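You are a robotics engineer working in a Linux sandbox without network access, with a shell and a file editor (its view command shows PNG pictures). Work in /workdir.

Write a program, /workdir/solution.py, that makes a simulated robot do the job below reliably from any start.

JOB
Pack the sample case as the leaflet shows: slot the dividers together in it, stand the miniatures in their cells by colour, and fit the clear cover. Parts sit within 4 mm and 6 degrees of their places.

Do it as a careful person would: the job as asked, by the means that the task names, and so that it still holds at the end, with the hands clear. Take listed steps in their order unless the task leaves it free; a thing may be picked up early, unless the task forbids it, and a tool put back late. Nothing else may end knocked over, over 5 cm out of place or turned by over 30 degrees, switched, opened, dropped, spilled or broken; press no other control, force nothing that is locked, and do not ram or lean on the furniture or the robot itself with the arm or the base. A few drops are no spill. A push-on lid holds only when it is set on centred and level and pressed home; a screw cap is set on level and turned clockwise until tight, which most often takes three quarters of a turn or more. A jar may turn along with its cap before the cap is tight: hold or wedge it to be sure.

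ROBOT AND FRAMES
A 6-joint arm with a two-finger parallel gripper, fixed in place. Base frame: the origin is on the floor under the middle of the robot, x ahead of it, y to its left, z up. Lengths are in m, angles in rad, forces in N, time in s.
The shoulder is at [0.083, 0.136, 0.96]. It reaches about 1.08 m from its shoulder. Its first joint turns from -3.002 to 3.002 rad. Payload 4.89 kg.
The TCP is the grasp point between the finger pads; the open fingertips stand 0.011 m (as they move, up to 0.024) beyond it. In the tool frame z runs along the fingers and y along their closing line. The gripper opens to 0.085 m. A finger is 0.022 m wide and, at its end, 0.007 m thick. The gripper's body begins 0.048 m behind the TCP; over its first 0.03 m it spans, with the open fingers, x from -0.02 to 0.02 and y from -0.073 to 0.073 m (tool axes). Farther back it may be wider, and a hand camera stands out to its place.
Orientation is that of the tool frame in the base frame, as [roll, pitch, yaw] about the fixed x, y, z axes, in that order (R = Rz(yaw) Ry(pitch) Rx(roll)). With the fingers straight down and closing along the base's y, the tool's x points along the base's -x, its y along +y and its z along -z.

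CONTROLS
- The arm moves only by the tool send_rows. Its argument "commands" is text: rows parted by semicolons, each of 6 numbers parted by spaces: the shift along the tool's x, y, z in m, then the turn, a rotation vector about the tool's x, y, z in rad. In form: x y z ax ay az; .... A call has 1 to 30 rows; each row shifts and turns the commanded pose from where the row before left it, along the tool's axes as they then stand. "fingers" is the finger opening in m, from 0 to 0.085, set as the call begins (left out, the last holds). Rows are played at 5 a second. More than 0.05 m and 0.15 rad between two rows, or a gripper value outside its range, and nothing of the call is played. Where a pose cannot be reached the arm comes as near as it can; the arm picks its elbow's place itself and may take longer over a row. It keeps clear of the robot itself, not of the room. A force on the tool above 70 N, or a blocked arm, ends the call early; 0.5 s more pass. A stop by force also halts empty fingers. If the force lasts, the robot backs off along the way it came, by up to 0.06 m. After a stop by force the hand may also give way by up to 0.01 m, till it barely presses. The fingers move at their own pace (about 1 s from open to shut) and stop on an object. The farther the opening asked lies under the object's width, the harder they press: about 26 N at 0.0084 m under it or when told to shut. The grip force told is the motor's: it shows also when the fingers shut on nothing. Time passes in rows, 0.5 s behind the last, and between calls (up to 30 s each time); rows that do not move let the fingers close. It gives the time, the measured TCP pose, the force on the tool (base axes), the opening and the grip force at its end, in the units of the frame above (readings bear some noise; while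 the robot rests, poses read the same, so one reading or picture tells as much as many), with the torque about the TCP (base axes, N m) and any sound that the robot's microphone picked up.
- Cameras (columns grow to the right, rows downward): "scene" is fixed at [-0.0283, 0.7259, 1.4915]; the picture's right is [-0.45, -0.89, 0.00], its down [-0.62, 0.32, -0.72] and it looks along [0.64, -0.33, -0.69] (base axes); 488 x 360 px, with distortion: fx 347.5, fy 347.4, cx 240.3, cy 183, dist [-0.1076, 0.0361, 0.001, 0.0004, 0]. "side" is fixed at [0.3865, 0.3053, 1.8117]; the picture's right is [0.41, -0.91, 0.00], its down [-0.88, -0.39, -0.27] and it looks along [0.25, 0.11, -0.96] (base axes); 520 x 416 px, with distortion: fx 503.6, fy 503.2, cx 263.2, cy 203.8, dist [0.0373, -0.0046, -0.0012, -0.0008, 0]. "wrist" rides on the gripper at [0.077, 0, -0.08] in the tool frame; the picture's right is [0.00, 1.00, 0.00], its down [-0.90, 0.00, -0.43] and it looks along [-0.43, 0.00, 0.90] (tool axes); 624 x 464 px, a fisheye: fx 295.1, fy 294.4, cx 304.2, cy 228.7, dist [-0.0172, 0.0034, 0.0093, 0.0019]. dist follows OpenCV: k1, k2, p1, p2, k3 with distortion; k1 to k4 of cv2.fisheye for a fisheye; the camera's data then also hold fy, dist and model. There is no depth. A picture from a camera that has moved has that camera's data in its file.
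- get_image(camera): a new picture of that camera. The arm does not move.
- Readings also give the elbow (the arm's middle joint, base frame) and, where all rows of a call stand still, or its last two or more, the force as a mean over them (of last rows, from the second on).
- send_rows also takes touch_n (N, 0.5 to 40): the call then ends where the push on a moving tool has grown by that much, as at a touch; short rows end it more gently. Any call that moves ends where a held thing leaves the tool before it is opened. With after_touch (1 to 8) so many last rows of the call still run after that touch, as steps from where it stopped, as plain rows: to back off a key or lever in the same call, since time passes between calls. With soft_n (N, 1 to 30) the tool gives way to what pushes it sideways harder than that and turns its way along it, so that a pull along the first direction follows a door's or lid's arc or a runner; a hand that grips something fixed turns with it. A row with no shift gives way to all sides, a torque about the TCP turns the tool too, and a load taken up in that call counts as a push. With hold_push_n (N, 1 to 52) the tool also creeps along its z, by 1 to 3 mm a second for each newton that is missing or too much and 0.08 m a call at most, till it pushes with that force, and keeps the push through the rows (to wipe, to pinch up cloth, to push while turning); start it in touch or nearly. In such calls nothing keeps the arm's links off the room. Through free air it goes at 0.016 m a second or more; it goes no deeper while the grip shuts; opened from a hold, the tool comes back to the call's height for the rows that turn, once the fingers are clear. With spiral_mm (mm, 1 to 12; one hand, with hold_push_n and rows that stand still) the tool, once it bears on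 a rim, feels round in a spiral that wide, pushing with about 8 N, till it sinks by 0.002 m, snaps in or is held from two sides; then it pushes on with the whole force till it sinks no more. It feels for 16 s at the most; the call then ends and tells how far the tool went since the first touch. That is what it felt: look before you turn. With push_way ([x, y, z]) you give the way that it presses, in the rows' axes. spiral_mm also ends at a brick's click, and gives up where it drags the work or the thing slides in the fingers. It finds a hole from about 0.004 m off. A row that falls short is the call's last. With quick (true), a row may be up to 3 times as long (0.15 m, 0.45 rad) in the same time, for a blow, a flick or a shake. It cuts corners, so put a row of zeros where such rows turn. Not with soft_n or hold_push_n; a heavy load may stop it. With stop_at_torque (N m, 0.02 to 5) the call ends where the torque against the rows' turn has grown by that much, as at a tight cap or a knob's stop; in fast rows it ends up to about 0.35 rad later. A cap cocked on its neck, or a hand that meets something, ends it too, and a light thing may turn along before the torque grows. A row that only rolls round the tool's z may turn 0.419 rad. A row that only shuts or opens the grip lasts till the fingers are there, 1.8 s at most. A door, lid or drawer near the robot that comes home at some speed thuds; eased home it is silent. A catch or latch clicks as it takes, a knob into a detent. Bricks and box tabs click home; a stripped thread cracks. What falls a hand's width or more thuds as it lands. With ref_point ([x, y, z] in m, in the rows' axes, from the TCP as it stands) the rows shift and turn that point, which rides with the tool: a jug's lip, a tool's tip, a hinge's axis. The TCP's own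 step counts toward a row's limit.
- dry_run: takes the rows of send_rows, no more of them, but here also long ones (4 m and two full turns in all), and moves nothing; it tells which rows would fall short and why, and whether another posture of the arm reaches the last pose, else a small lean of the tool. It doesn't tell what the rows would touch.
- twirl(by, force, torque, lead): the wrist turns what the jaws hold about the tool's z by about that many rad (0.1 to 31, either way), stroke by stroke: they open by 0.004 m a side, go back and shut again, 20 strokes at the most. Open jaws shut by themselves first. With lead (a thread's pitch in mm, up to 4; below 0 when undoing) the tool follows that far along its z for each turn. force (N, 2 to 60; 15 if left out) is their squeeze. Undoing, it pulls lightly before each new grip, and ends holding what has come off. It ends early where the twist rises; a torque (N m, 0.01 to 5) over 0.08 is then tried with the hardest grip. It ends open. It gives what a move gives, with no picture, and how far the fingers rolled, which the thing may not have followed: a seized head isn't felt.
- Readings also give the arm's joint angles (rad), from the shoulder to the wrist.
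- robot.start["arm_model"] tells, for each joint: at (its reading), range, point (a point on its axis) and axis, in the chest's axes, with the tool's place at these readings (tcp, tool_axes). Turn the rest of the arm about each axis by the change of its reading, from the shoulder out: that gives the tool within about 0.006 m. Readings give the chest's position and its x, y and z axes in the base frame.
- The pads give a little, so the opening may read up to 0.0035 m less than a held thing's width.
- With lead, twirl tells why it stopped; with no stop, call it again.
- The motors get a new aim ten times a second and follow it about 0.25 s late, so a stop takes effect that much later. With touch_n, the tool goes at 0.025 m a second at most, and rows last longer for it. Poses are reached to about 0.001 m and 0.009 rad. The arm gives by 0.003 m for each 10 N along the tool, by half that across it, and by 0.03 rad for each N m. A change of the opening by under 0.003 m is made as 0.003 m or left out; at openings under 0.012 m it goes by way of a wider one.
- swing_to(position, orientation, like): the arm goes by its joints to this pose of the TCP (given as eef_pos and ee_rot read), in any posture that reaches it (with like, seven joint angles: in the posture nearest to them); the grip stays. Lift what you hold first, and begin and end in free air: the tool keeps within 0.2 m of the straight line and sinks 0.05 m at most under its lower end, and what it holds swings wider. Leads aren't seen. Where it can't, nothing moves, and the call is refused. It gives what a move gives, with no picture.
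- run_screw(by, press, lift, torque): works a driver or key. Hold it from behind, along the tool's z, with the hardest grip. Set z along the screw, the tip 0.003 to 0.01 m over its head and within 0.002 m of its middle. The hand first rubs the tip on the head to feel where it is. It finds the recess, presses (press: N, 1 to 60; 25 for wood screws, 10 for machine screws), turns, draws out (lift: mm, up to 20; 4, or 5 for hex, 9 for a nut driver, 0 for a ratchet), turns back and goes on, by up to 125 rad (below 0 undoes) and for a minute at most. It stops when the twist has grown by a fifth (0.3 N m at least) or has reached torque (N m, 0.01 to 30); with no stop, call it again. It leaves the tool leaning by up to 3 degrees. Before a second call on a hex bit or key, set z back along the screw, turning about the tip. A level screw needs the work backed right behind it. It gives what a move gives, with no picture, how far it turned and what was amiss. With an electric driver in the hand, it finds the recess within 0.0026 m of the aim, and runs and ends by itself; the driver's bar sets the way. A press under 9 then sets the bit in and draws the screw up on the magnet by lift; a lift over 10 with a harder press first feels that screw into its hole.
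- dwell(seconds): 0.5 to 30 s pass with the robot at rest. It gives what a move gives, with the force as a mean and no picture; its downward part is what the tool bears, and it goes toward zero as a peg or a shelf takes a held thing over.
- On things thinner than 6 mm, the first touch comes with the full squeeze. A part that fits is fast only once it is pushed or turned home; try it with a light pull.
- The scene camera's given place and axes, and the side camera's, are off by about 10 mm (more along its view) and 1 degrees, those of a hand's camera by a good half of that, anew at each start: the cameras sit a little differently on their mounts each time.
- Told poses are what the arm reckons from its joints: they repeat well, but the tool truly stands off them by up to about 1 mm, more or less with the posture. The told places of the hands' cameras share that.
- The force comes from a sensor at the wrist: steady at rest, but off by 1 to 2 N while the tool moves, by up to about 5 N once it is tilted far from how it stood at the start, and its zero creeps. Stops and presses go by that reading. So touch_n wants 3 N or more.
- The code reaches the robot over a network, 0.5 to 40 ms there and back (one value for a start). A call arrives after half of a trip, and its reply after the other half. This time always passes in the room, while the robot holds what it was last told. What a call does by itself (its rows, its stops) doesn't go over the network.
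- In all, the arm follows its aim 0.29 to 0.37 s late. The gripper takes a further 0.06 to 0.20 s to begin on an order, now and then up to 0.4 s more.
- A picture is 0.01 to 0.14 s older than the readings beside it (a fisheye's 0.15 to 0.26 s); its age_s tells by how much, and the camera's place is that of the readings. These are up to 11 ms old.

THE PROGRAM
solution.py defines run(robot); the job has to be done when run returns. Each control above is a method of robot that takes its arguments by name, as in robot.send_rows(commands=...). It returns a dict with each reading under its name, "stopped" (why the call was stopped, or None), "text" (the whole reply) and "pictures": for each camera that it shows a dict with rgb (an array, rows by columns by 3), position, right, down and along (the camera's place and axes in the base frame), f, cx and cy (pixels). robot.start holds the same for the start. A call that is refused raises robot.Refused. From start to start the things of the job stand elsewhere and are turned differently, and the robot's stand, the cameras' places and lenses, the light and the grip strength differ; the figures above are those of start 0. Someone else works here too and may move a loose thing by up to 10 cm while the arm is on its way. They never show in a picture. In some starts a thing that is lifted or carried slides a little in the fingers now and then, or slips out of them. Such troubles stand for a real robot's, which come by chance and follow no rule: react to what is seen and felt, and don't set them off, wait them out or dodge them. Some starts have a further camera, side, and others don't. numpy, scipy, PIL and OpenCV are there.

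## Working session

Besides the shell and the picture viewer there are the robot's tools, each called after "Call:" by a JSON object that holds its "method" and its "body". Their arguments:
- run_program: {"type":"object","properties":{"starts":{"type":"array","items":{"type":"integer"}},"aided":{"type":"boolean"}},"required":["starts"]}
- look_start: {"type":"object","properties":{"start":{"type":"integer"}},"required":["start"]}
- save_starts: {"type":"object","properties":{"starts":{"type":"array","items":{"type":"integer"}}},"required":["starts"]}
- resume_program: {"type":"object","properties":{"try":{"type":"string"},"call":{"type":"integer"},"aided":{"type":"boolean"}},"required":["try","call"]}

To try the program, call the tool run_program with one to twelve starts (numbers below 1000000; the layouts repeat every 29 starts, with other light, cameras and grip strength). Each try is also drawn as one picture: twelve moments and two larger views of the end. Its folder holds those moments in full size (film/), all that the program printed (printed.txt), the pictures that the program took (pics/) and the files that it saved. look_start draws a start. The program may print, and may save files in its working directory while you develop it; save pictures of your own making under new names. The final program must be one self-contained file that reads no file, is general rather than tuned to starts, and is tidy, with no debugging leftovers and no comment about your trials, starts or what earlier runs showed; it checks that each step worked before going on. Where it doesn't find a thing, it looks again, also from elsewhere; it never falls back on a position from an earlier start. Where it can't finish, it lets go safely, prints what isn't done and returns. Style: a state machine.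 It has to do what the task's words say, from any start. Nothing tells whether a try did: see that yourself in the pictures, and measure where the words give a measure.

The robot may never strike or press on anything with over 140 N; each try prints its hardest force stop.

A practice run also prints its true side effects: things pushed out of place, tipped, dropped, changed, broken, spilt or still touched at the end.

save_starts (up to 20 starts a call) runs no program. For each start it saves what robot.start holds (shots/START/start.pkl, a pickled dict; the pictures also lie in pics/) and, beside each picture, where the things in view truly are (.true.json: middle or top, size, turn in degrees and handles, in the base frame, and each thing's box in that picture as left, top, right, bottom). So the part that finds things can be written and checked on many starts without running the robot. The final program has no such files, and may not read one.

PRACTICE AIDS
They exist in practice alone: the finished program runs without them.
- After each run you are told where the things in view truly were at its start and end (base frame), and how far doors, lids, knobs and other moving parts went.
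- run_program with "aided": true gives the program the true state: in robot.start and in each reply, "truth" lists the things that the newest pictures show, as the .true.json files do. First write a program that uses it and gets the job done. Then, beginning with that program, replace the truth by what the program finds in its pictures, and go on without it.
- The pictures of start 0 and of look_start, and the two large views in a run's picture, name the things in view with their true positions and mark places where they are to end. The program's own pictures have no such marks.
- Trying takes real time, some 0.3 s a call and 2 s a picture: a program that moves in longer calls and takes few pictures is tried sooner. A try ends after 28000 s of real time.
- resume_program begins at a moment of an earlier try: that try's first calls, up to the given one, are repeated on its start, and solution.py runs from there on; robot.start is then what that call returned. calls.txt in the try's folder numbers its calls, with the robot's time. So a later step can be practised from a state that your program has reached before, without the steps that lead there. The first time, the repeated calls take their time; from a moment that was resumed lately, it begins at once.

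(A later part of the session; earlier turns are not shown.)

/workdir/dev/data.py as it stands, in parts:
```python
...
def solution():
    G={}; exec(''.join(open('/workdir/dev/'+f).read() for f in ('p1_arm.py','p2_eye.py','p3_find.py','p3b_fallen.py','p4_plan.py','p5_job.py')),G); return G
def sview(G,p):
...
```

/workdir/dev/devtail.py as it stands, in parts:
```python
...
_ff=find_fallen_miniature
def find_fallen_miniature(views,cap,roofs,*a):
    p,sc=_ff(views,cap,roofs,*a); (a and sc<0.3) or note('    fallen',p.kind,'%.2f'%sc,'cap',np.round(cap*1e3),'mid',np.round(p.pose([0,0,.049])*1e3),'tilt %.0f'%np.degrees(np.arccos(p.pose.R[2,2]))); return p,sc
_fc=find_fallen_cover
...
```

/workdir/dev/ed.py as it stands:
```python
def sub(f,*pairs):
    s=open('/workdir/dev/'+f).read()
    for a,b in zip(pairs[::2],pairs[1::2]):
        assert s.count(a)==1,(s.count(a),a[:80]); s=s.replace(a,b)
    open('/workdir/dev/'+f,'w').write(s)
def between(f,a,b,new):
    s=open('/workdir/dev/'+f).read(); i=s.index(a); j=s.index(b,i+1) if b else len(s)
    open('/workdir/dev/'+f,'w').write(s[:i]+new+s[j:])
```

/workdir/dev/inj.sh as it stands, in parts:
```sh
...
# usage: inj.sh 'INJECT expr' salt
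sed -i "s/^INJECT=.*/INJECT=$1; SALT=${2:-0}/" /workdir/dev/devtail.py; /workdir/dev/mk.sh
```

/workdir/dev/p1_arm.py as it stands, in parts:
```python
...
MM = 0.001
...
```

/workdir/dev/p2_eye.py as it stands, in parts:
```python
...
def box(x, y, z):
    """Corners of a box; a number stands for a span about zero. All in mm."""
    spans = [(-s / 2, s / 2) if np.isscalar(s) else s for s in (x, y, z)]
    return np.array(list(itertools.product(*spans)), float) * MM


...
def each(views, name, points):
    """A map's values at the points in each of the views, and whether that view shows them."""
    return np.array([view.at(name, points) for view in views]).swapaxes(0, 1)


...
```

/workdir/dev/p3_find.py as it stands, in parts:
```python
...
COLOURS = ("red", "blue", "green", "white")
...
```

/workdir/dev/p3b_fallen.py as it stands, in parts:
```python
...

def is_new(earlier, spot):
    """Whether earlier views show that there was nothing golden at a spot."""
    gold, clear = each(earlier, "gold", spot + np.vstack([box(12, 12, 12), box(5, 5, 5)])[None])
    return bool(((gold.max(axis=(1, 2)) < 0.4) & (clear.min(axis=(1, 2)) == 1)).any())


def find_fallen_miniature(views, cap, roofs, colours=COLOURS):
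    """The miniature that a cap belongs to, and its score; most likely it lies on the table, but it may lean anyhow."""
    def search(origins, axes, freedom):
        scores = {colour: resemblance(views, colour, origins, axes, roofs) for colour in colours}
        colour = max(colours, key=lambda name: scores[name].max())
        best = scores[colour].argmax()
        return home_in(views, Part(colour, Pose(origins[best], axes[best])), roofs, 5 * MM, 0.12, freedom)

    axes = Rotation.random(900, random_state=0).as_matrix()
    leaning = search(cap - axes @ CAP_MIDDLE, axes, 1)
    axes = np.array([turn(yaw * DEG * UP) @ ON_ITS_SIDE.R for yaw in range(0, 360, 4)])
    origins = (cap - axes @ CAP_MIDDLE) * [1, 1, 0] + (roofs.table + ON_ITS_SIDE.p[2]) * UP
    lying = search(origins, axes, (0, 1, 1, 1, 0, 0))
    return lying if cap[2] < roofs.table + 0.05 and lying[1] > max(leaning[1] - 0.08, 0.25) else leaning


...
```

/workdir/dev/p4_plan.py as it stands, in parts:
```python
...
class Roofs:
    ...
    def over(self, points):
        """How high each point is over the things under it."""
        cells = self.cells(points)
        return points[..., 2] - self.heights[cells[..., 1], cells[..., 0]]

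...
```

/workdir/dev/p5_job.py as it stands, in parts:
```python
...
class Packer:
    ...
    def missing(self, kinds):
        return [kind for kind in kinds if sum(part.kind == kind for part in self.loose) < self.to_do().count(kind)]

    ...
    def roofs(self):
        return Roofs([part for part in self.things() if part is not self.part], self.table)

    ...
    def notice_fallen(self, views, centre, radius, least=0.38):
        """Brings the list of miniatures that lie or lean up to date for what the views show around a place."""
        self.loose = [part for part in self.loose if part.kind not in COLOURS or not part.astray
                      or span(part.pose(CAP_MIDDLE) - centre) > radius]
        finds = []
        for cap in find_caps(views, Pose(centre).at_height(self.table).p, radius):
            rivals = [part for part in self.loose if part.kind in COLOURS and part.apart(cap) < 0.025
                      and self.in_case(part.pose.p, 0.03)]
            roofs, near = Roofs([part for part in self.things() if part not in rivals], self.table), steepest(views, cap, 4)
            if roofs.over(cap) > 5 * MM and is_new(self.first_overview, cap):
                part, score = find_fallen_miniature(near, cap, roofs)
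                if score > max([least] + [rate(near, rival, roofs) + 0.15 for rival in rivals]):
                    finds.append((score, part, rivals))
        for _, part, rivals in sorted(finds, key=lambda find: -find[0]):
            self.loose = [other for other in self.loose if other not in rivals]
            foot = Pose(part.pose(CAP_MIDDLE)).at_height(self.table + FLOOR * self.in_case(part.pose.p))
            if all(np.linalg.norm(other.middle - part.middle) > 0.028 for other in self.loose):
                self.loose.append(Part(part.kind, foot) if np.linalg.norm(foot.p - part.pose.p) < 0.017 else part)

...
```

```bash
cd /workdir/dev; cat p2_eye.py
```

```text
# ---------------------------------------------------------------- pictures

def ramp(value, low, high):
    return np.clip((value - low) / (high - low), 0, 1)


def box(x, y, z):
    """Corners of a box; a number stands for a span about zero. All in mm."""
    spans = [(-s / 2, s / 2) if np.isscalar(s) else s for s in (x, y, z)]
    return np.array(list(itertools.product(*spans)), float) * MM


def lathe(*profile):
    """Points of a round solid from (radius, height) pairs in mm."""
    angles = np.linspace(0, 2 * math.pi, 48, endpoint=False)
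    return np.vstack([np.c_[r * np.cos(angles), r * np.sin(angles), np.full(48, z)] for r, z in profile]) * MM


def fingertip(opening):
    """How far the fingertips stand beyond the TCP."""
    return float(np.interp(opening, [0.0, 0.02, 0.04, 0.06, 0.085], [0.024, 0.0237, 0.022, 0.0185, 0.011]))


def camera_on_hand():
    along = unit(np.array([-0.43, 0.0, 0.903]))
    right = np.array([0.0, 1.0, 0.0])
    return Pose(CAMERA_ON_HAND, np.column_stack([right, np.cross(along, right), along]))


class View:
    """A picture of the hand camera, with colours relative to the grey of the table."""

    def __init__(self, picture, hand, opening, mount=None):
        self.hand, self.depth = hand, None
        self.pose = hand @ (mount or camera_on_hand())
        self.focal = np.array([picture["f"], picture["fy"]], float)
        self.centre = np.array([picture["cx"], picture["cy"]], float)
        self.bend = np.array(picture["dist"], float)
        rgb = picture["rgb"].astype(np.float32)
        self.clear = self.unhidden(rgb.shape[:2], opening, 2.0 if mount else 9.0)
        seen = rgb[self.clear > 0]
        pale = seen[np.ptp(seen, axis=1) < 0.25 * seen.max(axis=1)]
        pale = pale if len(pale) > 500 else seen
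        level = pale.sum(axis=1)
        self.rgb = rgb / np.median(pale[level > 0.6 * np.percentile(level, 90)], axis=0)

    def unhidden(self, size, opening, margin):
        """1 where the picture shows the room, 0 on the gripper and outside the lens."""
        rows, columns = np.indices(size)
        clear = np.float32(np.hypot(columns - self.centre[0], rows - self.centre[1]) < 1.04 * self.focal[0])
        half, tip = opening / 2 / MM, fingertip(opening) / MM + margin
        pieces = [box((-20, 20 + margin), (y, y + 20), (-75, -26 + margin)) for y in range(-90, 90, 20)]
        for side in (-1, 1):
            pieces.append(box(22 + 2 * margin, (half - margin, half + 8 + margin), (-30, tip)) * [1, side, 1])
            pieces.append(box(27 + 2 * margin, (half - margin, half + 20 + margin), (-60, tip - 36)) * [1, side, 1])
        self.blank(clear, map(self.hand, pieces))
        return cv2.erode(clear, np.ones((5, 5), np.uint8), borderValue=0)

    def blank(self, image, solids):
        for solid in solids:
            cv2.fillConvexPoly(image, cv2.convexHull(self.pixels(solid).astype(np.int32)), 0)

    def bent(self, angle):
        """How far from the picture's centre, in focal lengths, the lens puts a ray that is this far off its axis."""
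        return angle * np.polyval(np.r_[self.bend[::-1], 1.0], angle * angle)

    def pixels(self, points, pose=None):
        pose = pose or self.pose
        c = (np.asarray(points) - pose.p) @ pose.R
        radius = np.hypot(c[..., 0], c[..., 1]) + 1e-12
        angle = np.minimum(np.arctan2(radius, c[..., 2]), 1.5)
        return c[..., :2] * (self.bent(angle) / radius)[..., None] * self.focal + self.centre

    def rays(self):
        """The direction in which each pixel looks."""
        angles = np.linspace(0, 1.5, 200)
        spots = (np.dstack(np.indices(self.clear.shape)[::-1]) - self.centre) / self.focal
        bent = np.linalg.norm(spots, axis=2, keepdims=True) + 1e-9
        angle = np.interp(bent, self.bent(angles), angles)
        return np.dstack([spots * np.sin(angle) / bent, np.cos(angle)]) @ self.pose.R.T

    def hide_behind(self, parts):
        """From now on the view counts nothing as shown that lies behind the boxes around these parts' pieces."""
        rays, depth = self.rays(), np.ones_like(self.clear)
        for part in parts:
            eye, own = part.pose.inverse()(self.pose.p), np.moveaxis(rays @ part.pose.R + 1e-9, 2, 0).copy()
            for piece in SOLIDS[part.kind]:
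                walls = [(corner - eye)[:, None, None] / own for corner in (piece.min(axis=0), piece.max(axis=0))]
                enter, leave = np.minimum(*walls).max(axis=0), np.maximum(*walls).min(axis=0)
                np.minimum(depth, enter, out=depth, where=(0 < enter) & (enter < leave), casting="unsafe")
        self.depth = cv2.GaussianBlur(depth, (0, 0), 0.7)

    @functools.lru_cache(maxsize=28)
    def map(self, name):
        if name in CONTRASTS:
            return self.rgb @ np.array(CONTRASTS[name], np.float32)
        return LIKENESS[name](*cv2.split(cv2.GaussianBlur(self.rgb, (0, 0), 0.8) + 0.03)).astype(np.float32)

    @staticmethod
    def read(image, pixels):
        grid = pixels.astype(np.float32).reshape(-1, pixels.shape[-2], 2)
        values = cv2.remap(image, grid, None, cv2.INTER_LINEAR)
        return values.reshape(pixels.shape[:-1] + image.shape[2:])

    def at(self, name, points):
        """A map's values at points of the room, and whether the picture shows them."""
        pixels = self.pixels(points)
        clear = self.read(self.clear, pixels)
        if self.depth is not None:
            clear = clear * ramp(self.read(self.depth, pixels) - np.linalg.norm(points - self.pose.p, axis=-1), 0, 4 * MM)
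        return self.read(self.map(name), pixels), clear


# Linear mixes of red, green and blue in which a part stands out brighter than what is around it.
CONTRASTS = {
    "brown": (2.7, -2.85, -0.85),
    "yellow": (0.4, 0.6, -1.0),
    "wood": (1.2, 0.4, -1.1),
    "pale": (1 / 3, 1 / 3, 1 / 3),
}


def slits(r, g, b):
    warmth = np.log(np.maximum(1.5 * r - 0.5 * b, 0.03))
    return ramp(cv2.morphologyEx(warmth, cv2.MORPH_BLACKHAT, cv2.getStructuringElement(cv2.MORPH_ELLIPSE, (9, 9))),
                0.05, 0.5)


def brass(r, g, b):
    return ramp(b / g, 0.90, 0.65) * ramp(g / r, 0.60, 0.72) * ramp(g / r, 1.12, 1.02)


def bars(*channels):
    thin = cv2.morphologyEx(brass(*channels), cv2.MORPH_TOPHAT, cv2.getStructuringElement(cv2.MORPH_ELLIPSE, (13, 13)))
    return np.sqrt(cv2.GaussianBlur(ramp(thin, 0.15, 0.7), (0, 0), 3))


def rims(*channels):
    slopes = np.gradient(cv2.GaussianBlur(np.log(np.dstack(channels)), (0, 0), 0.7), axis=(0, 1))
    return np.tanh(np.sqrt(np.square(slopes).mean(axis=(0, 3))) / 0.03)


# How much a spot looks like a material, a narrow dark slit, a brass bar or an edge, from 0 to 1.
LIKENESS = {
    "slit": slits,
    "rim": rims,
    "bar": bars,
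    "brass": brass,
    "case": lambda r, g, b: (ramp(r / g, 1.04, 1.16) * ramp(g, 0.72, 0.52) * ramp(r / g, 2.6, 2.1)
                             * ramp(g / b, 1.55, 1.3)),
    "gold": lambda r, g, b: (np.maximum(ramp(b / g, 0.66, 0.46), ramp(b / g, 0.93, 0.85) * ramp(g, 1.35, 1.55))
                             * ramp(g / r, 0.55, 0.66) * ramp(g / r, 1.15, 1.05)),
    "tan": lambda r, g, b: (ramp(b / g, 0.92, 0.82) * ramp(b / g, 0.35, 0.48) * ramp(g / r, 0.55, 0.65)
                            * ramp(g / r, 1.05, 0.99)),
    "cream": lambda r, g, b: (ramp(b / g, 0.94, 0.88) * ramp(b / g, 0.62, 0.72) * ramp(g / r, 0.86, 0.92)
                              * ramp(g, 0.3, 0.5)),
    "birch": lambda r, g, b: (ramp(g / r, 0.83, 0.88) * ramp(g / r, 0.98, 0.955) * ramp(b / g, 0.70, 0.78)
                              * ramp(g, 0.3, 0.45)),
    "red": lambda r, g, b: ramp(r / g, 1.6, 2.4) * ramp(r, 0.3, 0.5) * ramp(b / g, 0.7, 0.9),
    "blue": lambda r, g, b: ramp(b / np.maximum(r, g), 1.2, 1.7),
    "green": lambda r, g, b: ramp(g / r, 1.25, 1.8) * ramp(g / b, 1.05, 1.3),
    "white": lambda r, g, b: (ramp(np.minimum(np.minimum(r, g), b) / np.maximum(np.maximum(r, g), b), 0.68, 0.8)
                              * ramp(g, 0.45, 0.7)),
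    "ivory": lambda r, g, b: ramp(b / r, 0.62, 0.75) * ramp(b / r, 1.02, 0.95) * ramp(g, 0.5, 1.3),
}


# ---------------------------------------------------------------- fitting outlines

def silhouette(view, points):
    """The corners of a convex solid that lie on its outline, in order around it."""
    towards = unit(points.mean(axis=0) - view.pose.p)
    across = unit(np.cross(towards, view.pose.R[:, 0]))
    local = (points - view.pose.p) @ np.column_stack([across, np.cross(towards, across), towards])
    flat = local[:, :2] / np.maximum(local[:, 2:], 1e-3)
    return points[cv2.convexHull(flat.astype(np.float32), returnPoints=False)[:, 0]]


def covered(view, rim, points, margin):
    """Whether points are seen inside an outline, or outside it by less than an angle."""
    rays = unit(rim - view.pose.p)
    walls = np.cross(rays, np.roll(rays, -1, axis=0))
    walls = unit(walls[np.linalg.norm(walls, axis=1) > 1e-9])
    walls *= np.sign(walls @ rays.mean(axis=0))[:, None]
    return (unit(points - view.pose.p) @ walls.T).min(axis=1) > -margin


def outline(view, pose, pieces, hiders=(), spacing=4.0):
    """Spots on the visible outline of a part: own coordinates, pixels and outward normals."""
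    rims = [silhouette(view, pose(piece)) for piece in pieces]
    points, normals = [], []
    for rim in rims:
        loop = np.vstack([rim, rim[:1]])
        sides = np.diff(loop, axis=0)
        lengths = np.linalg.norm(np.diff(view.pixels(loop), axis=0), axis=1) + 1e-6
        starts = np.r_[0, np.cumsum(lengths)]
        count = max(16, int(starts[-1] / spacing))
        where = (np.arange(count) + 0.5) * starts[-1] / count
        index = np.searchsorted(starts, where) - 1
        spots = loop[index] + sides[index] * ((where - starts[index]) / lengths[index])[:, None]
        outward = unit(np.cross(sides[index], spots - view.pose.p))
        outward *= np.sign(((spots - rim.mean(axis=0)) * outward).sum(axis=1))[:, None]
        keep = np.ones(count, bool)
        for other in rims:
            if other is not rim:
                keep &= ~covered(view, other, spots, 0.0)
        for other in hiders:
            keep &= ~covered(view, silhouette(view, other), spots, 0.012) | (spots[:, 2] > other[:, 2].max())
        along = unit(view.pixels(spots + 1e-4 * unit(sides[index])) - view.pixels(spots))
        normal = along[:, ::-1] * [1, -1]
        normal *= np.sign(((view.pixels(spots + 1e-4 * outward) - view.pixels(spots)) * normal).sum(axis=1))[:, None]
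        points.append(spots[keep])
        normals.append(normal[keep])
    points, normals = np.vstack(points), np.vstack(normals)
    pixels = view.pixels(points)
    shown = view.read(view.clear, pixels) > 0.99 if len(points) else np.zeros(0, bool)
    return pose.inverse()(points[shown]), pixels[shown], normals[shown]


def find_edges(view, contrast, pixels, normals, reach, least):
    """How far out along each normal the contrast drops most, and whether it drops enough."""
    steps = np.arange(-reach - 3, reach + 3.01, 0.5)
    lines = pixels[:, None] + steps[:, None] * normals[:, None]
    aside = normals[:, None, ::-1] * [1, -1]
    profile = np.mean([view.read(view.map(contrast), lines + k * aside) for k in (-1.2, 0, 1.2)], axis=0)
    drop = -2 * gaussian_filter1d(profile, 1.6, axis=1, order=1)[:, 5:-5]
    steps = steps[5:-5]
    peaks = (drop[:, 1:-1] >= drop[:, :-2]) & (drop[:, 1:-1] > drop[:, 2:])
    merit = np.where(peaks, drop[:, 1:-1] * (1 - 0.5 * (steps[1:-1] / reach) ** 2), 0)
    best = merit.argmax(axis=1) + 1
    before, peak, after = (drop[np.arange(len(best)), best + k] for k in (-1, 0, 1))
    offset = steps[best] + 0.25 * (before - after) / np.minimum(before - 2 * peak + after, -1e-6)
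    return offset, (merit.max(axis=1) > 0) & (peak > least)


@dataclass
class Look:
    """Convex pieces of a part whose joint outline shows in one contrast."""
    pieces: list
    contrast: str
    least: float = 0.04


@dataclass
class Fit:
    pose: Pose
    support: float
    spots: int
    spread: np.ndarray
    mount: Pose = None


SLIDING = (1, 1, 0, 0, 0, 0)


def fit(views, pose, looks, freedom, reaches=(10, 6, 3, 2), hiders=(), mount=None):
    """Lays a part's outline onto the edges in the views.

    `freedom` is how far (m, rad) each of the part's six coordinates may be expected to be off.
    Where a `mount` is given, the camera's seat on the hand is fitted as well.
    """
    give = np.r_[freedom, [0.01] * 3 + [0.02] * 3 if mount else []]
    active = np.flatnonzero(give)
    first_pose, first_mount, state = pose, mount, np.zeros(len(give))

    def placed(values):
        return first_pose.nudged(values[:6]), mount and first_mount.nudged(values[6:])

    def misses(values, marks):
        part, seat = placed(values)
        return np.concatenate([((view.pixels(part(own), seat and view.hand @ seat) - target) * normal).sum(axis=1)
                               for view, own, target, normal in marks])

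    result = Fit(pose, 0.0, 0, np.full(6, np.inf), mount)
    for reach in reaches:
        marks, total = [], 0
        for view, look in itertools.product(views, looks):
            if mount:
                view.pose = view.hand @ result.mount
            own, pixels, normals = outline(view, result.pose, look.pieces, hiders)
            total += len(own)
            if len(own):
                offset, found = find_edges(view, look.contrast, pixels, normals, reach, look.least)
                marks.append((view, own[found], (pixels + offset[:, None] * normals)[found], normals[found]))
        if sum(len(mark[1]) for mark in marks) < 8:
            return Fit(result.pose, 0.0, total, np.full(6, np.inf), result.mount)
        miss = misses(state, marks)
        slopes = np.column_stack([(misses(state + 1e-5 * np.eye(len(give))[k], marks) - miss) / 1e-5 for k in active])
        prior = np.diag(1 / give[active] ** 2)
        change = np.zeros(len(active))
        for scale in np.geomspace(reach / 2, max(reach / 8, 0.35), 6):
            weight = 1 / (1 + ((miss + slopes @ change) / scale) ** 2) ** 2
            normal_matrix = slopes.T @ (slopes * weight[:, None]) + prior
            change = -np.linalg.solve(normal_matrix, slopes.T @ (weight * miss) + prior @ state[active])
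        state[active] += change
        spread = np.zeros(len(give))
        spread[active] = np.sqrt(np.diag(np.linalg.inv(normal_matrix)))
        part, seat = placed(state)
        result = Fit(part, np.sum(np.abs(miss + slopes @ change) < 1.0) / total, total, spread[:6], seat)
    return result


# ---------------------------------------------------------------- searching the table

def each(views, name, points):
    """A map's values at the points in each of the views, and whether that view shows them."""
    return np.array([view.at(name, points) for view in views]).swapaxes(0, 1)


def lay(views, name, points):
    """The mean of a map over the views that show each of the points, steeper looks counting more."""
    total = weights = 0
    for view in views:
        values, shown = view.at(name, points)
        weight = shown * unit(view.pose.p - points)[..., 2] ** 6
        total, weights = total + values * weight, weights + weight
    return (total / (weights + 1e-3)).astype(np.float32)


def shown(views, points):
    """1 at the points that one of the views shows."""
    return np.max([view.read(view.clear, view.pixels(points)) for view in views], axis=0)


class Plan:
    """A square grid on the table, onto which pictures are laid at any height."""

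    def __init__(self, centre, radius, pitch, margin=0.14):
        self.pitch, self.z = pitch, centre[2]
        count = round((radius + margin) / pitch)
        ticks = np.arange(-count, count + 1) * pitch
        self.x, self.y = np.meshgrid(centre[0] + ticks, centre[1] + ticks)
        self.inside = np.hypot(self.x - centre[0], self.y - centre[1]) <= radius

    def points(self, height):
        return np.dstack([self.x, self.y, np.full_like(self.x, self.z + height)])

    def lay(self, views, name, height):
        return lay(views, name, self.points(height))

    def stencil(self, yaw, zones):
        """A kernel that sums the weighted means over rectangular frames (weight, outer size, inner size)."""
        half = math.ceil(max(math.hypot(*outer) for _, outer, _ in zones) * MM / 2 / self.pitch)
        x, y = np.meshgrid(*[np.arange(-half, half + 1) * self.pitch] * 2)
        along = np.abs(x * math.cos(yaw) + y * math.sin(yaw))
        across = np.abs(y * math.cos(yaw) - x * math.sin(yaw))

        def within(size):
            return (ramp(size[0] * MM / 2 - along, -self.pitch / 2, self.pitch / 2)
                    * ramp(size[1] * MM / 2 - across, -self.pitch / 2, self.pitch / 2))

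        kernel = 0
        for weight, outer, inner in zones:
            area = within(outer) - (within(inner) if inner else 0)
            kernel = kernel + weight * area / area.sum()
        return kernel.astype(np.float32)

    def peaks(self, score, apart, least, most):
        """Grid indices of the highest scores that lie some way apart."""
        score, found = np.where(self.inside, score, -1), []
        while len(found) < most and score.max() > least:
            index = np.unravel_index(score.argmax(), score.shape)
            found.append(index)
            score[np.hypot(self.x - self.x[index], self.y - self.y[index]) < apart] = -1
        return found

    def search(self, image, zones, least, most=3, step=5 * DEG):
        """The best level poses for a rectangular pattern."""
        best, yaws = np.zeros_like(image), np.zeros_like(image)
        for yaw in np.arange(0, math.pi, step):
            score = cv2.filter2D(image, -1, self.stencil(yaw, zones), borderType=cv2.BORDER_CONSTANT)
            yaws[score > best] = yaw
            best = np.maximum(best, score)
        return [Pose.level([self.x[i], self.y[i], self.z], yaws[i]) for i in self.peaks(best, 0.06, least, most)]
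```

```bash
cd /workdir/dev; cat > e.py <<'EOF'
from ed import *
between('p3b_fallen.py','def is_new(','def find_fallen_miniature(','''def gold_at(views, spot):
    """For each view that shows a spot, whether there is something golden."""
    gold, clear = each(views, "gold", spot + np.vstack([box(12, 12, 12), box(5, 5, 5)])[None])
    return gold.max(axis=(1, 2))[clear.min(axis=(1, 2)) == 1] >= 0.4


''')
sub('p5_job.py','''            if roofs.over(cap) > 5 * MM and is_new(self.first_overview, cap):
                part, score = find_fallen_miniature(near, cap, roofs)
''','''            at_first = gold_at(self.first_overview, cap)
            colours = self.missing(COLOURS) if not at_first.size else () if at_first.all() else COLOURS
            if colours and roofs.over(cap) > 5 * MM:
                part, score = find_fallen_miniature(near, cap, roofs, colours)
''')
sub('p3b_fallen.py','def find_fallen_miniature(views, cap, roofs, colours=COLOURS):','def find_fallen_miniature(views, cap, roofs, colours):')
sub('devtail.py',"(a and sc<0.3) or note","(len(a[0])==1 and sc<0.25) or note")
EOF
python3 e.py; ./inj.sh '[(range(5,17),5)]' 9; cat p1_arm.py; cat p3_find.py p4_plan.py | head -c 28000
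```

```text
1984 ../solution.py
import collections
import functools
import itertools
import math
from dataclasses import dataclass

import cv2
import numpy as np
from scipy.ndimage import gaussian_filter1d, maximum_filter1d
from scipy.spatial.transform import Rotation

MM = 0.001
DEG = math.pi / 180
UP = np.array([0.0, 0.0, 1.0])


# ---------------------------------------------------------------- geometry

def unit(v):
    return v / np.linalg.norm(v, axis=-1, keepdims=True)


def wrap(angle, period=2 * math.pi):
    return (angle + period / 2) % period - period / 2


def heading(angle):
    return np.array([math.cos(angle), math.sin(angle), 0.0])


def bearing(v):
    return math.atan2(v[1], v[0])


def span(v):
    """A vector's length on the table's plane."""
    return math.hypot(v[0], v[1])


def turn(rotvec):
    return cv2.Rodrigues(np.asarray(rotvec, float))[0]


def turn_of(matrix):
    return Rotation.from_matrix(matrix).as_rotvec()


class Pose:
    """A rigid placement: position p and axes R (as columns)."""

    def __init__(self, p=(0, 0, 0), R=None):
        self.p = np.array(p, float)
        self.R = np.eye(3) if R is None else np.array(R, float)

    @staticmethod
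    def level(p, yaw):
        return Pose(p, turn(yaw * UP))

    @property
    def yaw(self):
        return bearing(self.R[:, 0])

    def __matmul__(self, other):
        return Pose(self(other.p), self.R @ other.R)

    def __call__(self, points):
        return np.asarray(points, float) @ self.R.T + self.p

    def inverse(self):
        return Pose(-self.p @ self.R, self.R.T)

    def shifted(self, by):
        return Pose(self.p + by, self.R)

    def raised(self, by):
        return self.shifted(by * UP)

    def at_height(self, z):
        return self.raised(z - self.p[2])

    def nudged(self, twist):
        """The pose after a shift and a turn in its own axes."""
        return self @ Pose(twist[:3], turn(twist[3:]))

    def to(self, other):
        """The shift and turn in its own axes that lead to another pose."""
        step = self.inverse() @ other
        return np.r_[step.p, turn_of(step.R)]


def hand_axes(facing, lean=0.0):
    """Tool axes with the fingers down and the camera looking along `facing`; `lean` swings the tips that way."""
    ahead, left = heading(facing), heading(facing + math.pi / 2)
    return turn(-lean * left) @ np.column_stack([-ahead, left, -UP])


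# ---------------------------------------------------------------- the arm

SHOULDER = np.array([0.06, 0.0, 0.96])
WRIST_OFFSET, WRIST_LINK, HAND_LENGTH = 0.133, 0.100, 0.242
STRETCH = 0.811
ROLL_LIMIT = 165 * DEG
CAMERA_ON_HAND = np.array([0.077, 0.0, -0.080])
ROW_SHIFT, ROW_TURN, ROWS_PER_CALL = 0.045, 0.14, 30


def wrist_frame(pose):
    """The wrist's place from the shoulder, the first joint's angle and the directions of the two wrist links."""
    z = pose.R[:, 2]
    wrist = pose.p - HAND_LENGTH * z - SHOULDER
    swing = bearing(wrist) - math.asin(min(1.0, WRIST_OFFSET / span(wrist)))
    across = heading(swing + math.pi / 2)
    return wrist, swing, across, unit(np.cross(z, across))


def posture(pose):
    """Shoulder-to-wrist distance, first joint and last joint that a tool pose needs."""
    wrist, swing, across, link = wrist_frame(pose)
    stretch = np.linalg.norm(wrist - WRIST_LINK * link - WRIST_OFFSET * across)
    roll = math.atan2(-pose.R[:, 0] @ np.cross(pose.R[:, 2], link), -pose.R[:, 0] @ link)
    return stretch, swing, roll


def wrist_points(pose):
    """Points on the underside of the wrist's housings."""
    wrist, _, across, link = wrist_frame(pose)
    spine = np.array([(0, 0), (0.05, 0), (0.11, 0), (0.1, 0.06), (0.1, 0.12), (0.1, 0.16)]) @ [link, across]
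    rim = [0.025 * heading(k * math.pi / 2) - 0.045 * UP for k in range(4)]
    return (SHOULDER + wrist - spine[:, None] + rim).reshape(-1, 3)


def drawn_in(pose):
    """The pose moved towards the shoulder as far as the arm's length demands."""
    inward = -heading(bearing(pose.p - SHOULDER))
    for _ in range(20):
        excess = posture(pose)[0] - STRETCH - 0.002
        if excess < 0:
            break
        pose = pose.shifted(inward * (excess + 0.0005))
    return pose


def blend(start, goal):
    """A function from 0..1 to the poses of a straight move that keeps the last joint in range."""
    ends = []
    for pose in (start, goal):
        z = pose.R[:, 2]
        axis = np.cross(-UP, z)
        tilt = axis * math.acos(np.clip(-z[2], -1, 1)) / max(np.linalg.norm(axis), 1e-9)
        facing = bearing(-turn(-tilt) @ pose.R[:, 0])
        _, swing, roll = posture(pose)
        ends.append(np.r_[pose.p, turn(-facing * UP) @ tilt, swing - roll + wrap(facing - swing + roll)])

    def between(share):
        v = ends[0] + share * (ends[1] - ends[0])
        return Pose(v[:3], turn(v[6] * UP) @ turn(v[3:6]) @ hand_axes(0.0))

    return between, abs(ends[1][6] - ends[0][6]) + np.linalg.norm(ends[1][3:6] - ends[0][3:6])


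class Arm:
    """Moves the tool in base coordinates and keeps the newest readings."""

    def __init__(self, robot):
        self.robot = robot
        self.note(robot.start)
        self.aim = self.pose

    def note(self, reply):
        self.pose = Pose(reply["eef_pos"], Rotation.from_euler("xyz", reply["ee_rot"]).as_matrix())
        self.force = np.array(reply.get("mean force", reply["ft_force"]), float)
        self.width = reply["gripper_width"]
        self.stopped = reply["stopped"]

    def play(self, poses, **options):
        """Sends the poses as rows; True if the tool came to the last of them."""
        for first in range(0, len(poses), ROWS_PER_CALL):
            batch = poses[first:first + ROWS_PER_CALL]
            rows = [before.to(after) for before, after in zip([self.aim] + batch, batch)]
            self.note(self.robot.send_rows(commands=";".join(" ".join("%.6f" % v for v in row) for row in rows),
                                           **options))
            miss = batch[-1].to(self.pose)
            gap = np.linalg.norm(miss[:3]) + 0.1 * np.linalg.norm(miss[3:])
            if self.stopped or gap > 12 * MM:
                self.aim = self.pose
                return False
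            self.aim = batch[-1].nudged(miss * (1.0 if gap > 2.5 * MM else 0.3))
        return True

    def move(self, *goals, step=ROW_SHIFT, rest=0, **options):
        """Straight moves through the goals, with `rest` still rows at the end."""
        poses, start = [], self.aim
        for goal in goals:
            between, angle = blend(start, goal)
            count = math.ceil(max(np.linalg.norm(goal.p - start.p) / step, angle / ROW_TURN, 1e-6))
            for count in range(count, 4 * count):
                leg = [drawn_in(between((i + 1) / count)) for i in range(count)]
                if all(np.linalg.norm(a.p - b.p) < 0.049 for a, b in zip([start] + leg, leg)):
                    break
            poses += leg
            start = leg[-1]
        return self.play(poses + [start] * rest, **options)

    def feel(self, goal, newtons=5.0, step=5 * MM, rest=0):
        """A slow move that ends at a touch; True if it touched."""
        return not self.move(goal, step=step, rest=rest, touch_n=newtons)

    def fingers(self, opening):
        self.play([self.aim], fingers=opening)


# ---------------------------------------------------------------- the parts

CELL = 44 * MM
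RACK_FLOOR, COMB_HEIGHT = 6 * MM, 16 * MM
FLOOR, LEDGE, LIP = 8 * MM, 43.7 * MM, 54 * MM
DIVIDER_HEIGHT, CAP_TOP, COVER_TOP, KNOB_TOP = 44 * MM, 98 * MM, 72 * MM, 96 * MM
COLOURS = ("red", "blue", "green", "white")
DIVIDERS = {"long": 179 * MM, "short": 127 * MM}
SLOTS = [Pose([0, k * 30 * MM, RACK_FLOOR]) for k in range(-2, 3)]

CASE_BODY = [box(194.7, 150.8, (0, 43.7)), box(182, 138, (30, 54))]
CAP = lathe((9, 80), (9, 98))
CAP_FACE = lathe((9, 97))
BOTTLE = lathe((15, 0), (18, 66), (17.6, 72), (14.5, 77), (9, 80))
SHOULDERS = lathe((17, 44), (18, 66), (17.6, 72), (14.5, 77), (9, 80))
KNOB = box(41.5, 14, (71, 96))
CAP_MIDDLE = 89 * MM * UP
ON_ITS_SIDE = Pose([49 * MM, 0, 15 * MM], turn([0, -87.4 * DEG, 0]))


def cover_bars():
    def at(middle):
        return middle - 1.55, middle + 1.55

    bars = [box(at(x), at(y), (2, 71)) for x in (-96.1, 96.1) for y in (-74, 74)]
    for z, side in itertools.product((2, 71), (-1, 1)):
        bars += [box(195.3, at(74 * side), at(z)), box(at(96.1 * side), 151.1, at(z))]
    return bars


# How each kind of part shows in a picture. A part's origin is the middle of its underside.
LOOKS = {
    "case": [Look(CASE_BODY, "brown", 0.05)],
    "long": [Look([box(span, 3, (43.99, 44)) for span in ((-89.5, -48), (-40, -4), (4, 40), (48, 89.5))],
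                  "wood", 0.02)],
    "short": [Look([box(127, 3, (43.99, 44))], "wood", 0.02)],
    "cover": [Look(cover_bars() + [KNOB], "yellow", 0.02)],
    **{colour: [Look([CAP_FACE], "yellow", 0.03)] for colour in COLOURS},
}

# The convex pieces that each kind of part fills.
SOLIDS = {
    "case": [box(195, 151, (0, 8))] + [box(195, (64 * side, 75.5 * side), (0, 54)) for side in (-1, 1)]
    + [box((86.5 * side, 97.5 * side), 151, (0, 54)) for side in (-1, 1)],
    "rack": [box(175, 155, (0, 6))] + [box((44 * side, 66 * side), 155, (0, 22)) for side in (-1, 1)],
    "cover": [box(195, 151, (0, 72)), KNOB],
    **{kind: [box(length / MM, 3, (0, 44))] for kind, length in DIVIDERS.items()},
    **{colour: [BOTTLE, CAP] for colour in COLOURS},
}


@dataclass(eq=False)
class Part:
    kind: str
    pose: Pose
    astray: bool = False

    @property
    def middle(self):
        corners = np.vstack(SOLIDS[self.kind])
        return self.pose((corners.min(axis=0) + corners.max(axis=0)) / 2)

    def solids(self):
        return [self.pose(piece) for piece in SOLIDS[self.kind]]

    def hiders(self):
        """The pieces that one can't see through."""
        return [self.pose(piece) for piece in LOOKS["cover"][0].pieces] if self.kind == "cover" else self.solids()

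    def apart(self, point):
        return span(self.pose.p - point)


def steepest(views, point, count):
    """The views that show a point from the most nearly overhead."""
    def merit(view):
        around = point + 0.04 * np.array([heading(k * math.pi / 3) for k in range(6)])
        return view.read(view.clear, view.pixels(around)).mean() * unit(view.pose.p - point)[2]

    return sorted(views, key=merit, reverse=True)[:count]


def guess_cases(views, centre, radius):
    """Likely poses of the case: dark brown frames with none of that brown around them."""
    plan = Plan(centre, radius, 4 * MM)
    zones = [(1, (192, 148), (170, 126)), (-1, (250, 206), (224, 180))]
    return plan.search(plan.lay(views, "case", LEDGE), zones, 0.25)


def find_cover(views, centre, radius):
    """The cover, told by the gold frame around its top."""
    plan = Plan(centre, radius, 2.5 * MM)
    zones = [(1, (196, 152), (188, 144)), (-0.5, (180, 136), (160, 116)), (-0.5, (224, 180), (204, 160))]
    for guess in plan.search(plan.lay(views, "brass", COVER_TOP - MM), zones, 0.12, step=3 * DEG):
        found = fit(steepest(views, guess.p, 2), guess, LOOKS["cover"], (1, 1, 0.003, 0.03, 0.03, 1), (8, 6, 4, 3, 2))
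        if found.support > 0.35:
            return Part("cover", found.pose)
    return None


def guess_racks(views, centre, radius, case):
    """Likely poses of the rack: squares of tan or cream wood."""
    plan = Plan(centre, radius, 5 * MM)
    wood = np.maximum(plan.lay(views, "tan", 0.02), plan.lay(views, "cream", 0.02))
    wood[np.hypot(plan.x - case.p[0], plan.y - case.p[1]) < 0.1] = 0
    return plan.search(wood, [(1, (160, 160), None), (-1.5, (240, 240), (205, 205))], 0.25)


def strips(views, foot, along, across):
    """How much each spot of a grid (mm) above `foot` looks like a divider's top edge; 0 where it is hidden."""
    x, y = np.meshgrid(along * MM, across * MM)
    grids = [foot(np.dstack([x, y + aside, 0 * x + DIVIDER_HEIGHT])) for aside in (0, 3.5 * MM, -3.5 * MM)]
    middle, left, right = (lay(views, "wood", grid) for grid in grids)
    seen = np.min([shown(views, grid) for grid in grids], axis=0) > 0.99
    return (ramp(middle - np.maximum(left, right), 0.01, 0.07) - 0.4) * seen


def find_rack(views, guess):
    """The rack, told by the comb that the dividers in its five slots make."""
    across, best, rack = np.arange(-100, 101), 0.2, None
    for yaw in guess.yaw + np.add.outer([0, 90], np.arange(-12, 13)).ravel() * DEG:
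        foot = Pose.level(guess.p, yaw)
        lines = maximum_filter1d(strips(views, foot.raised(RACK_FLOOR), np.arange(-48, 49, 4), across).mean(axis=1), 3)
        comb = np.mean([lines[k:k + 81] for k in range(0, 121, 30)], axis=0)
        if comb.max() > best:
            best, rack = comb.max(), Part("rack", foot @ Pose([0, across[comb.argmax() + 60] * MM, 0]))
    return rack


def between_its_ends(views, part):
    """A standing divider, shifted along itself to where its colour stops at both ends."""
    shifts, half = np.arange(-12, 12.1, 0.5) * MM, DIVIDERS[part.kind] / 2
    merit = -15 * np.abs(shifts)
    for end in (-1, 1):
        along = shifts + end * (half + np.array([[-1.5], [1.5]]) * MM)
        points = part.pose(np.dstack([along, 0 * along, 0 * along + DIVIDER_HEIGHT]))
        inside, outside = lay(views, "wood", points)
        merit += np.tanh((inside - outside) / 0.25) * (shown(views, points).min(axis=0) > 0.99)
    return Part(part.kind, part.pose @ Pose([shifts[merit.argmax()], 0, 0]))


def find_divider(views, slot):
    """The divider that stands in or near a slot; a long one is cream and has notches in its top edge."""
    along, across, spans = np.arange(-150, 151), np.arange(-5, 5.1, 0.5), np.abs(np.arange(-100, 101))
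    middle = slot(np.stack(np.meshgrid(along[110:190] * MM, across * MM, DIVIDER_HEIGHT), axis=-1)[:, :, 0])
    cream = lay(views, "cream", middle).sum(axis=1) / (shown(views, middle).sum(axis=1) + 5)
    kind = "long" if cream.max() > 0.4 else "short"
    pattern = spans < 64 if kind == "short" else (spans < 90) & (spans > 3) & (np.abs(spans - 44) > 3)
    best, guess = 8, None
    for twist in np.arange(-2, 2.1, 0.5) * DEG:
        foot = slot @ Pose.level((0, 0, 0), twist)
        match = cv2.matchTemplate(strips(views, foot, along, across), np.float32(pattern[None]), cv2.TM_CCORR)
        match -= 0.45 * np.abs(along[100:-100])
        row, column = np.unravel_index(match.argmax(), match.shape)
        if match.max() > best:
            best, guess = match.max(), foot @ Pose([along[column + 100] * MM, across[row] * MM, 0])
    if guess is None:
        return None
    found = fit(views, guess, LOOKS[kind], (0.001, 0.01, 0, 0, 0, 0.05), (5, 3, 2))
    return between_its_ends(views, Part(kind, found.pose)) if found.support > 0.4 else None


def find_held_divider(view, part):
    """The pose of a divider between the fingers, which may sit well off its middle."""
    look = Look(SOLIDS[part.kind], "wood", 0.03)
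    top = Look([box(DIVIDERS[part.kind] / MM, 3, (43.99, 44))], "wood", 0.03)

    def merit(along):
        _, pixels, normals = outline(view, rough @ Pose([along, 0, 0]), look.pieces, spacing=1.5)
        offset, found = find_edges(view, look.contrast, pixels, normals, 3, look.least)
        lengths = np.minimum(np.linalg.norm(pixels - np.roll(pixels, 1, axis=0), axis=1), 5)
        return (found * ramp(np.abs(offset), 3.0, 1.0) - 0.5) @ lengths - 0.8 * abs(along) / MM

    rough = fit([view], part.pose, [look], (0, 0.002, 0, 0.01, 0, 0.02), (8, 4, 2)).pose
    rough = rough @ Pose([max(np.arange(-18, 19) * MM, key=merit), 0, 0])
    rough = fit([view], rough, [look], (0.002, 0.001, 0, 0, 0, 0.02), (4, 3, 2)).pose
    pose = part.pose @ Pose([part.pose.to(rough)[0], 0, 0])
    found = fit([view], pose, [top], (0, 0.0005, 0, 0, 0, 0.008), (5, 3, 2))
    change = pose.to(found.pose)
    return found.pose if abs(change[1]) < 0.9 * MM and abs(change[5]) < 0.014 else pose


def colour_at(views, foot):
    """The colour of a miniature that stands at a place, read off its shoulder."""
    ring = foot + lathe((15, 76), (17, 72))[None]
    shares = {colour: lay(views, colour, ring).mean() for colour in COLOURS}
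    best = max(COLOURS[:3], key=shares.get)
    return best if shares[best] > 0.2 else "white" if shares["white"] > 0.35 else None


def find_miniatures(views, centre, radius):
    """The miniatures that stand at the level of `centre`, told by their gold caps."""
    plan = Plan(centre, radius, 2 * MM, 0.03)
    gold = plan.lay(views, "gold", CAP_TOP - 4 * MM)
    score = cv2.filter2D(gold, -1, plan.stencil(0, [(1, (14, 14), None), (-1.5, (44, 44), (32, 32))]))
    parts = []
    for index in plan.peaks(score, 0.03, 0.3, 24):
        guess = Pose([plan.x[index], plan.y[index], centre[2]])
        near = steepest(views, guess.p + CAP_TOP * UP, 2)
        found = fit(near, guess, LOOKS["red"], SLIDING, (6, 4, 3, 2))
        colour = colour_at(near, found.pose.p)
        gold, clear = each(near, "gold", found.pose(CAP_FACE[None] * [0.5, 0.5, 1]))
        if colour and found.support > 0.35 and (gold + 1 - clear).mean(axis=(1, 2)).min() > 0.3:
            parts.append(Part(colour, found.pose))
    return parts


# ---------------------------------------------------------------- choosing grasps

MOST_TILT = 61 * DEG


@functools.lru_cache(maxsize=None)
def hand_points(opening):
    """Points that fill the hand, in its own axes."""
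    def filled(*spans):
        corners = box(*spans)
        ticks = [np.linspace(low, high, 2 + int((high - low) / (7 * MM)))
                 for low, high in zip(corners.min(axis=0), corners.max(axis=0))]
        return np.stack(np.meshgrid(*ticks), axis=-1).reshape(-1, 3)

    half, tip = opening / 2 / MM, fingertip(opening) / MM
    finger = np.vstack([filled(22, (half, half + 8), (tip - 38, tip)), filled(27, (half, 47), (-48, -36)),
                        filled(27, (half, half + 16), (tip - 46, tip - 38)),
                        filled(27, (half, half + 31), (-48, tip - 45))])
    body = [filled(40, 146, (-80, -48)), filled(80, 80, (-190, -75)), filled((-68, -30), 50, (-120, -75)),
            filled((55, 102), 40, (-115, -70)), filled(120, 120, (-200, -190))]
    return np.vstack([finger, finger * [1, -1, 1]] + body)


class Roofs:
    """How high the known things stand over each place of the table."""
    PITCH, SIZE = 2 * MM, 1.3

    def __init__(self, parts, table):
        self.table, self.heights = table, np.full((round(2 * self.SIZE / self.PITCH),) * 2, table, np.float32)
        for solid in sorted((solid for part in parts for solid in part.solids()), key=lambda s: s[:, 2].max()):
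            cv2.fillConvexPoly(self.heights, cv2.convexHull(self.cells(solid)), float(solid[:, 2].max()))
        self.heights = cv2.dilate(self.heights, np.ones((3, 3), np.uint8))

    def cells(self, points):
        return np.clip(np.round((points[..., :2] + self.SIZE) / self.PITCH), 0, len(self.heights) - 1).astype(np.int32)

    def over(self, points):
        """How high each point is over the things under it."""
        cells = self.cells(points)
        return points[..., 2] - self.heights[cells[..., 1], cells[..., 0]]

    def room(self, points):
        """How far each point is from the nearest thing."""
        bare = (self.heights < self.table + MM).astype(np.uint8)
        cells = self.cells(points)
        return cv2.distanceTransform(bare, cv2.DIST_L2, 3)[cells[..., 1], cells[..., 0]] * self.PITCH


@dataclass
class Grasp:
    """Where the hand goes, the part's pose in the hand, its thickness there, and any extra opening on the way in."""
    hand: Pose
    hold: Pose
    thickness: float
    extra: float

    @staticmethod
    def of(pose, grip, thickness, extra=0.0):
        return Grasp(pose @ grip, grip.inverse(), thickness * MM, extra)

    @property
    def opening(self):
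        return self.thickness + (13 if self.thickness < 20 * MM else 17 if self.thickness < 40 * MM else 9) * MM


def backed_off(hand, by):
    """The hand drawn up as steeply as it can go without the fingers moving across their closing line."""
    return hand.shifted(by * unit(UP - hand.R[2, 1] * hand.R[:, 1]))


def pinch(point, facing, lean, depth):
    """The hand with its axis through a point and its closed fingertips `depth` beyond it."""
    axes = hand_axes(facing, lean)
    return Pose(point + (depth - fingertip(0.01)) * axes[:, 2], axes)


def cap_pinch(lean):
    """The hand on a miniature's cap, as far down as its shoulder allows."""
    slope = abs(lean) * DEG
    height = 91 + 4 * math.sin(slope)
    depth = min(9.5, (height - 81.5 - 11 * math.sin(slope)) / math.cos(slope))
    return pinch(height * MM * UP, 0.0, lean * DEG, depth * MM)


def fallen_miniature_grasps(part):
    """Grasps all around a miniature that lies or leans, by its cap or by its body."""
    grips = [(0.5, cap_pinch(sign * lean), 18) for lean in (0, 20, 35, 50, 70, 90) for sign in (-1, 1)]
    for height, lean, sign, depth in itertools.product(
            range(60, 10, -8), (35, 50, 65, 90, 115, 130, 150, 180), (-1, 1), (8, 3)):
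        if 95 - height <= lean <= 205 - 2 * height:
            grips.append((abs(height - 50) / 60 + (8 - depth) / 8,
                          pinch(height * MM * UP, 0.0, sign * lean * DEG, depth * MM), 30 + height // 11))
    for roll in range(0, 360, 15):
        rolled = part.pose @ Pose.level((0, 0, 0), bearing(part.pose.R[2]) + roll * DEG)
        for cost, grip, thickness in grips if abs(rolled.R[2, 1]) < 0.3 else ():
            grasp = Grasp.of(rolled, grip, thickness)
            yield cost + 8 * abs(rolled.R[2, 1]) + grasp.hand.R[2, 2] + grip.R[2, 2], grasp


def fallen_divider_grasps(part):
    """Grasps by the faces, which may scoop the top edge up as they shut, and grasps from edge to edge."""
    upper_face, last = math.copysign(1, part.pose.R[2, 1]), DIVIDERS[part.kind] / 2 / MM - 6
    for flip, lean, offset in itertools.product((0, math.pi), (0, 15, -15, -30, -42), np.linspace(-last, last, 9)):
        cost = abs(lean) / 10 + abs(offset) / 30
        for scoop, depth in itertools.product((0, 11, 22, 31, 35), (24, 16, 9, 6)):
            raised = part.pose @ Pose(R=turn([-upper_face * scoop * DEG, 0, 0])) @ Pose(-scoop**2 / 85 * MM * UP)
            grip = pinch(np.array([offset, 0, 44 - depth]) * MM, flip, lean * DEG, 0.0)
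            yield cost + scoop / 10 + 24 / depth, Grasp.of(raised, grip, 3, 2 * DIVIDER_HEIGHT * math.sin(scoop * DEG))
        for sway, depth in itertools.product((0, 7, -7, 14, -14), (8, 6.5, 5.2, 4)):
            flat = Pose(np.array([offset, 0, 22]) * MM, turn([(sway - 90 * upper_face) * DEG, 0, 0]))
            grip = flat @ pinch(np.zeros(3), flip, lean * DEG, (depth + abs(sway) / 3 - abs(lean) / 12) * MM)
            yield cost + abs(sway) / 6 + (20 - depth), Grasp.of(part.pose, grip, 44)


def grasps(part):
    """Ways to take a part, each with what speaks against it."""
    outward = bearing(part.pose.p - SHOULDER)
    if part.kind == "cover":
        for flip, lean in itertools.product((0, math.pi), (0, -15, -30)):
            grip = pinch(88 * MM * UP, flip, lean * DEG, (13 + lean / 6) * MM)
            yield abs(lean) + abs(wrap(part.pose.yaw + flip - outward)), Grasp.of(part.pose, grip, 16)
    elif part.astray:
        yield from fallen_divider_grasps(part) if part.kind in DIVIDERS else fallen_miniature_grasps(part)
    elif part.kind in DIVIDERS:
        offsets = (0, 22, -22, 60, -60) if part.kind == "long" else (0, 44, -44)
        for flip, lean, offset, depth, sway in itertools.product(
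                (0, math.pi), (0, 10, -10, -20, -28, -35, -42), offsets, (33, 24, 13), (0, 3, -3, 5.5, -5.5)):
            swayed = part.pose @ Pose(R=turn([sway * DEG, 0, 0]))
            grip = pinch(np.array([offset, 0, 44 - depth / 2]) * MM, flip, lean * DEG, depth / 2 * MM)
            yield (abs(lean) / 10 + abs(offset) / 20 + (33 - depth) / 7 + abs(sway) / 2
                   + 0.1 * abs(wrap(part.pose.yaw + flip - outward)), Grasp.of(swayed, grip, 3))
    else:
        for swing, lean in itertools.product(range(-165, 180, 15), (0, 10, 20, -20, -28, -35, -42, -48, -54)):
            yield (abs(lean) / 5 + abs(swing) / 90,
                   Grasp.of(Pose.level(part.pose.p, outward + swing * DEG), cap_pinch(lean), 18))


def turned_alike(kind, pose):
    """All the poses in which a part of this kind looks the same."""
    return [pose @ Pose.level((0, 0, 0), yaw * DEG) for yaw in range(0, 360, 15 if kind in COLOURS else 180)]


def shortfall(hand, opening, roofs, lift):
    """By how much a hand pose lacks reach or room; 0 if it is fine."""
    lack = max(0.0, math.cos(MOST_TILT) + hand.R[2, 2])
    if lack:
        return 0.1 + lack
    poses = hand, backed_off(hand, lift)
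    for pose in poses:
        stretch, _, roll = posture(pose)
        lack += 3 * max(0.0, stretch - STRETCH, 0.25 - stretch) + 0.2 * max(0.0, abs(roll) - ROLL_LIMIT)
    if lack > 0.02:
        return 0.05 + lack
    points = np.vstack([pose(hand_points(opening)) for pose in poses] + [wrist_points(hand)])
    return lack + max(0.0, MM - roofs.over(points).min())


def best_seat(kind, place, hold, opening, roofs):
    """Of the poses that fill a place, the handiest for a part held this way, and its shortfall."""
    grip, best = hold.inverse(), None

    def handiness(seat):
        stretch, _, roll = posture(seat @ grip)
        return stretch + 0.03 * abs(roll) + abs((seat @ grip).R[2, 1])

    for seat in sorted(turned_alike(kind, place), key=handiness):
        lack = shortfall(seat @ grip, opening, roofs, 0.06)
        if best is None or lack < best[1]:
            best = seat, lack
        if lack == 0:
            break
    return best


def best_grasp(part, places, roofs, misses=0):
    """The plainest grasp that has reach and room at the part and at one of the places, and its shortfall.

    The more grasps have missed before, the more the choice is varied.
    """
    chance = np.random.default_rng(misses)
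    options = [grasp for _, grasp in sorted(grasps(part), key=lambda option: option[0] + misses * chance.random())]
    lacks, best = {}, None
    for place, (index, grasp) in itertools.product(places, enumerate(options)):
        if index not in lacks:
            openings = {grasp.opening + share * grasp.extra for share in (0.4, 0.7, 1)} | {grasp.thickness + 4 * MM}
            lacks[index] = max(shortfall(grasp.hand, opening, roofs, 0.04) for opening in openings)
        if best is None or lacks[index] < best[1]:
            lack = lacks[index] + best_seat(part.kind, place, grasp.hold, grasp.opening, roofs)[1]
            if best is None or lack < best[1]:
                best = grasp, lack
        if best[1] == 0:
            break
    return best
```

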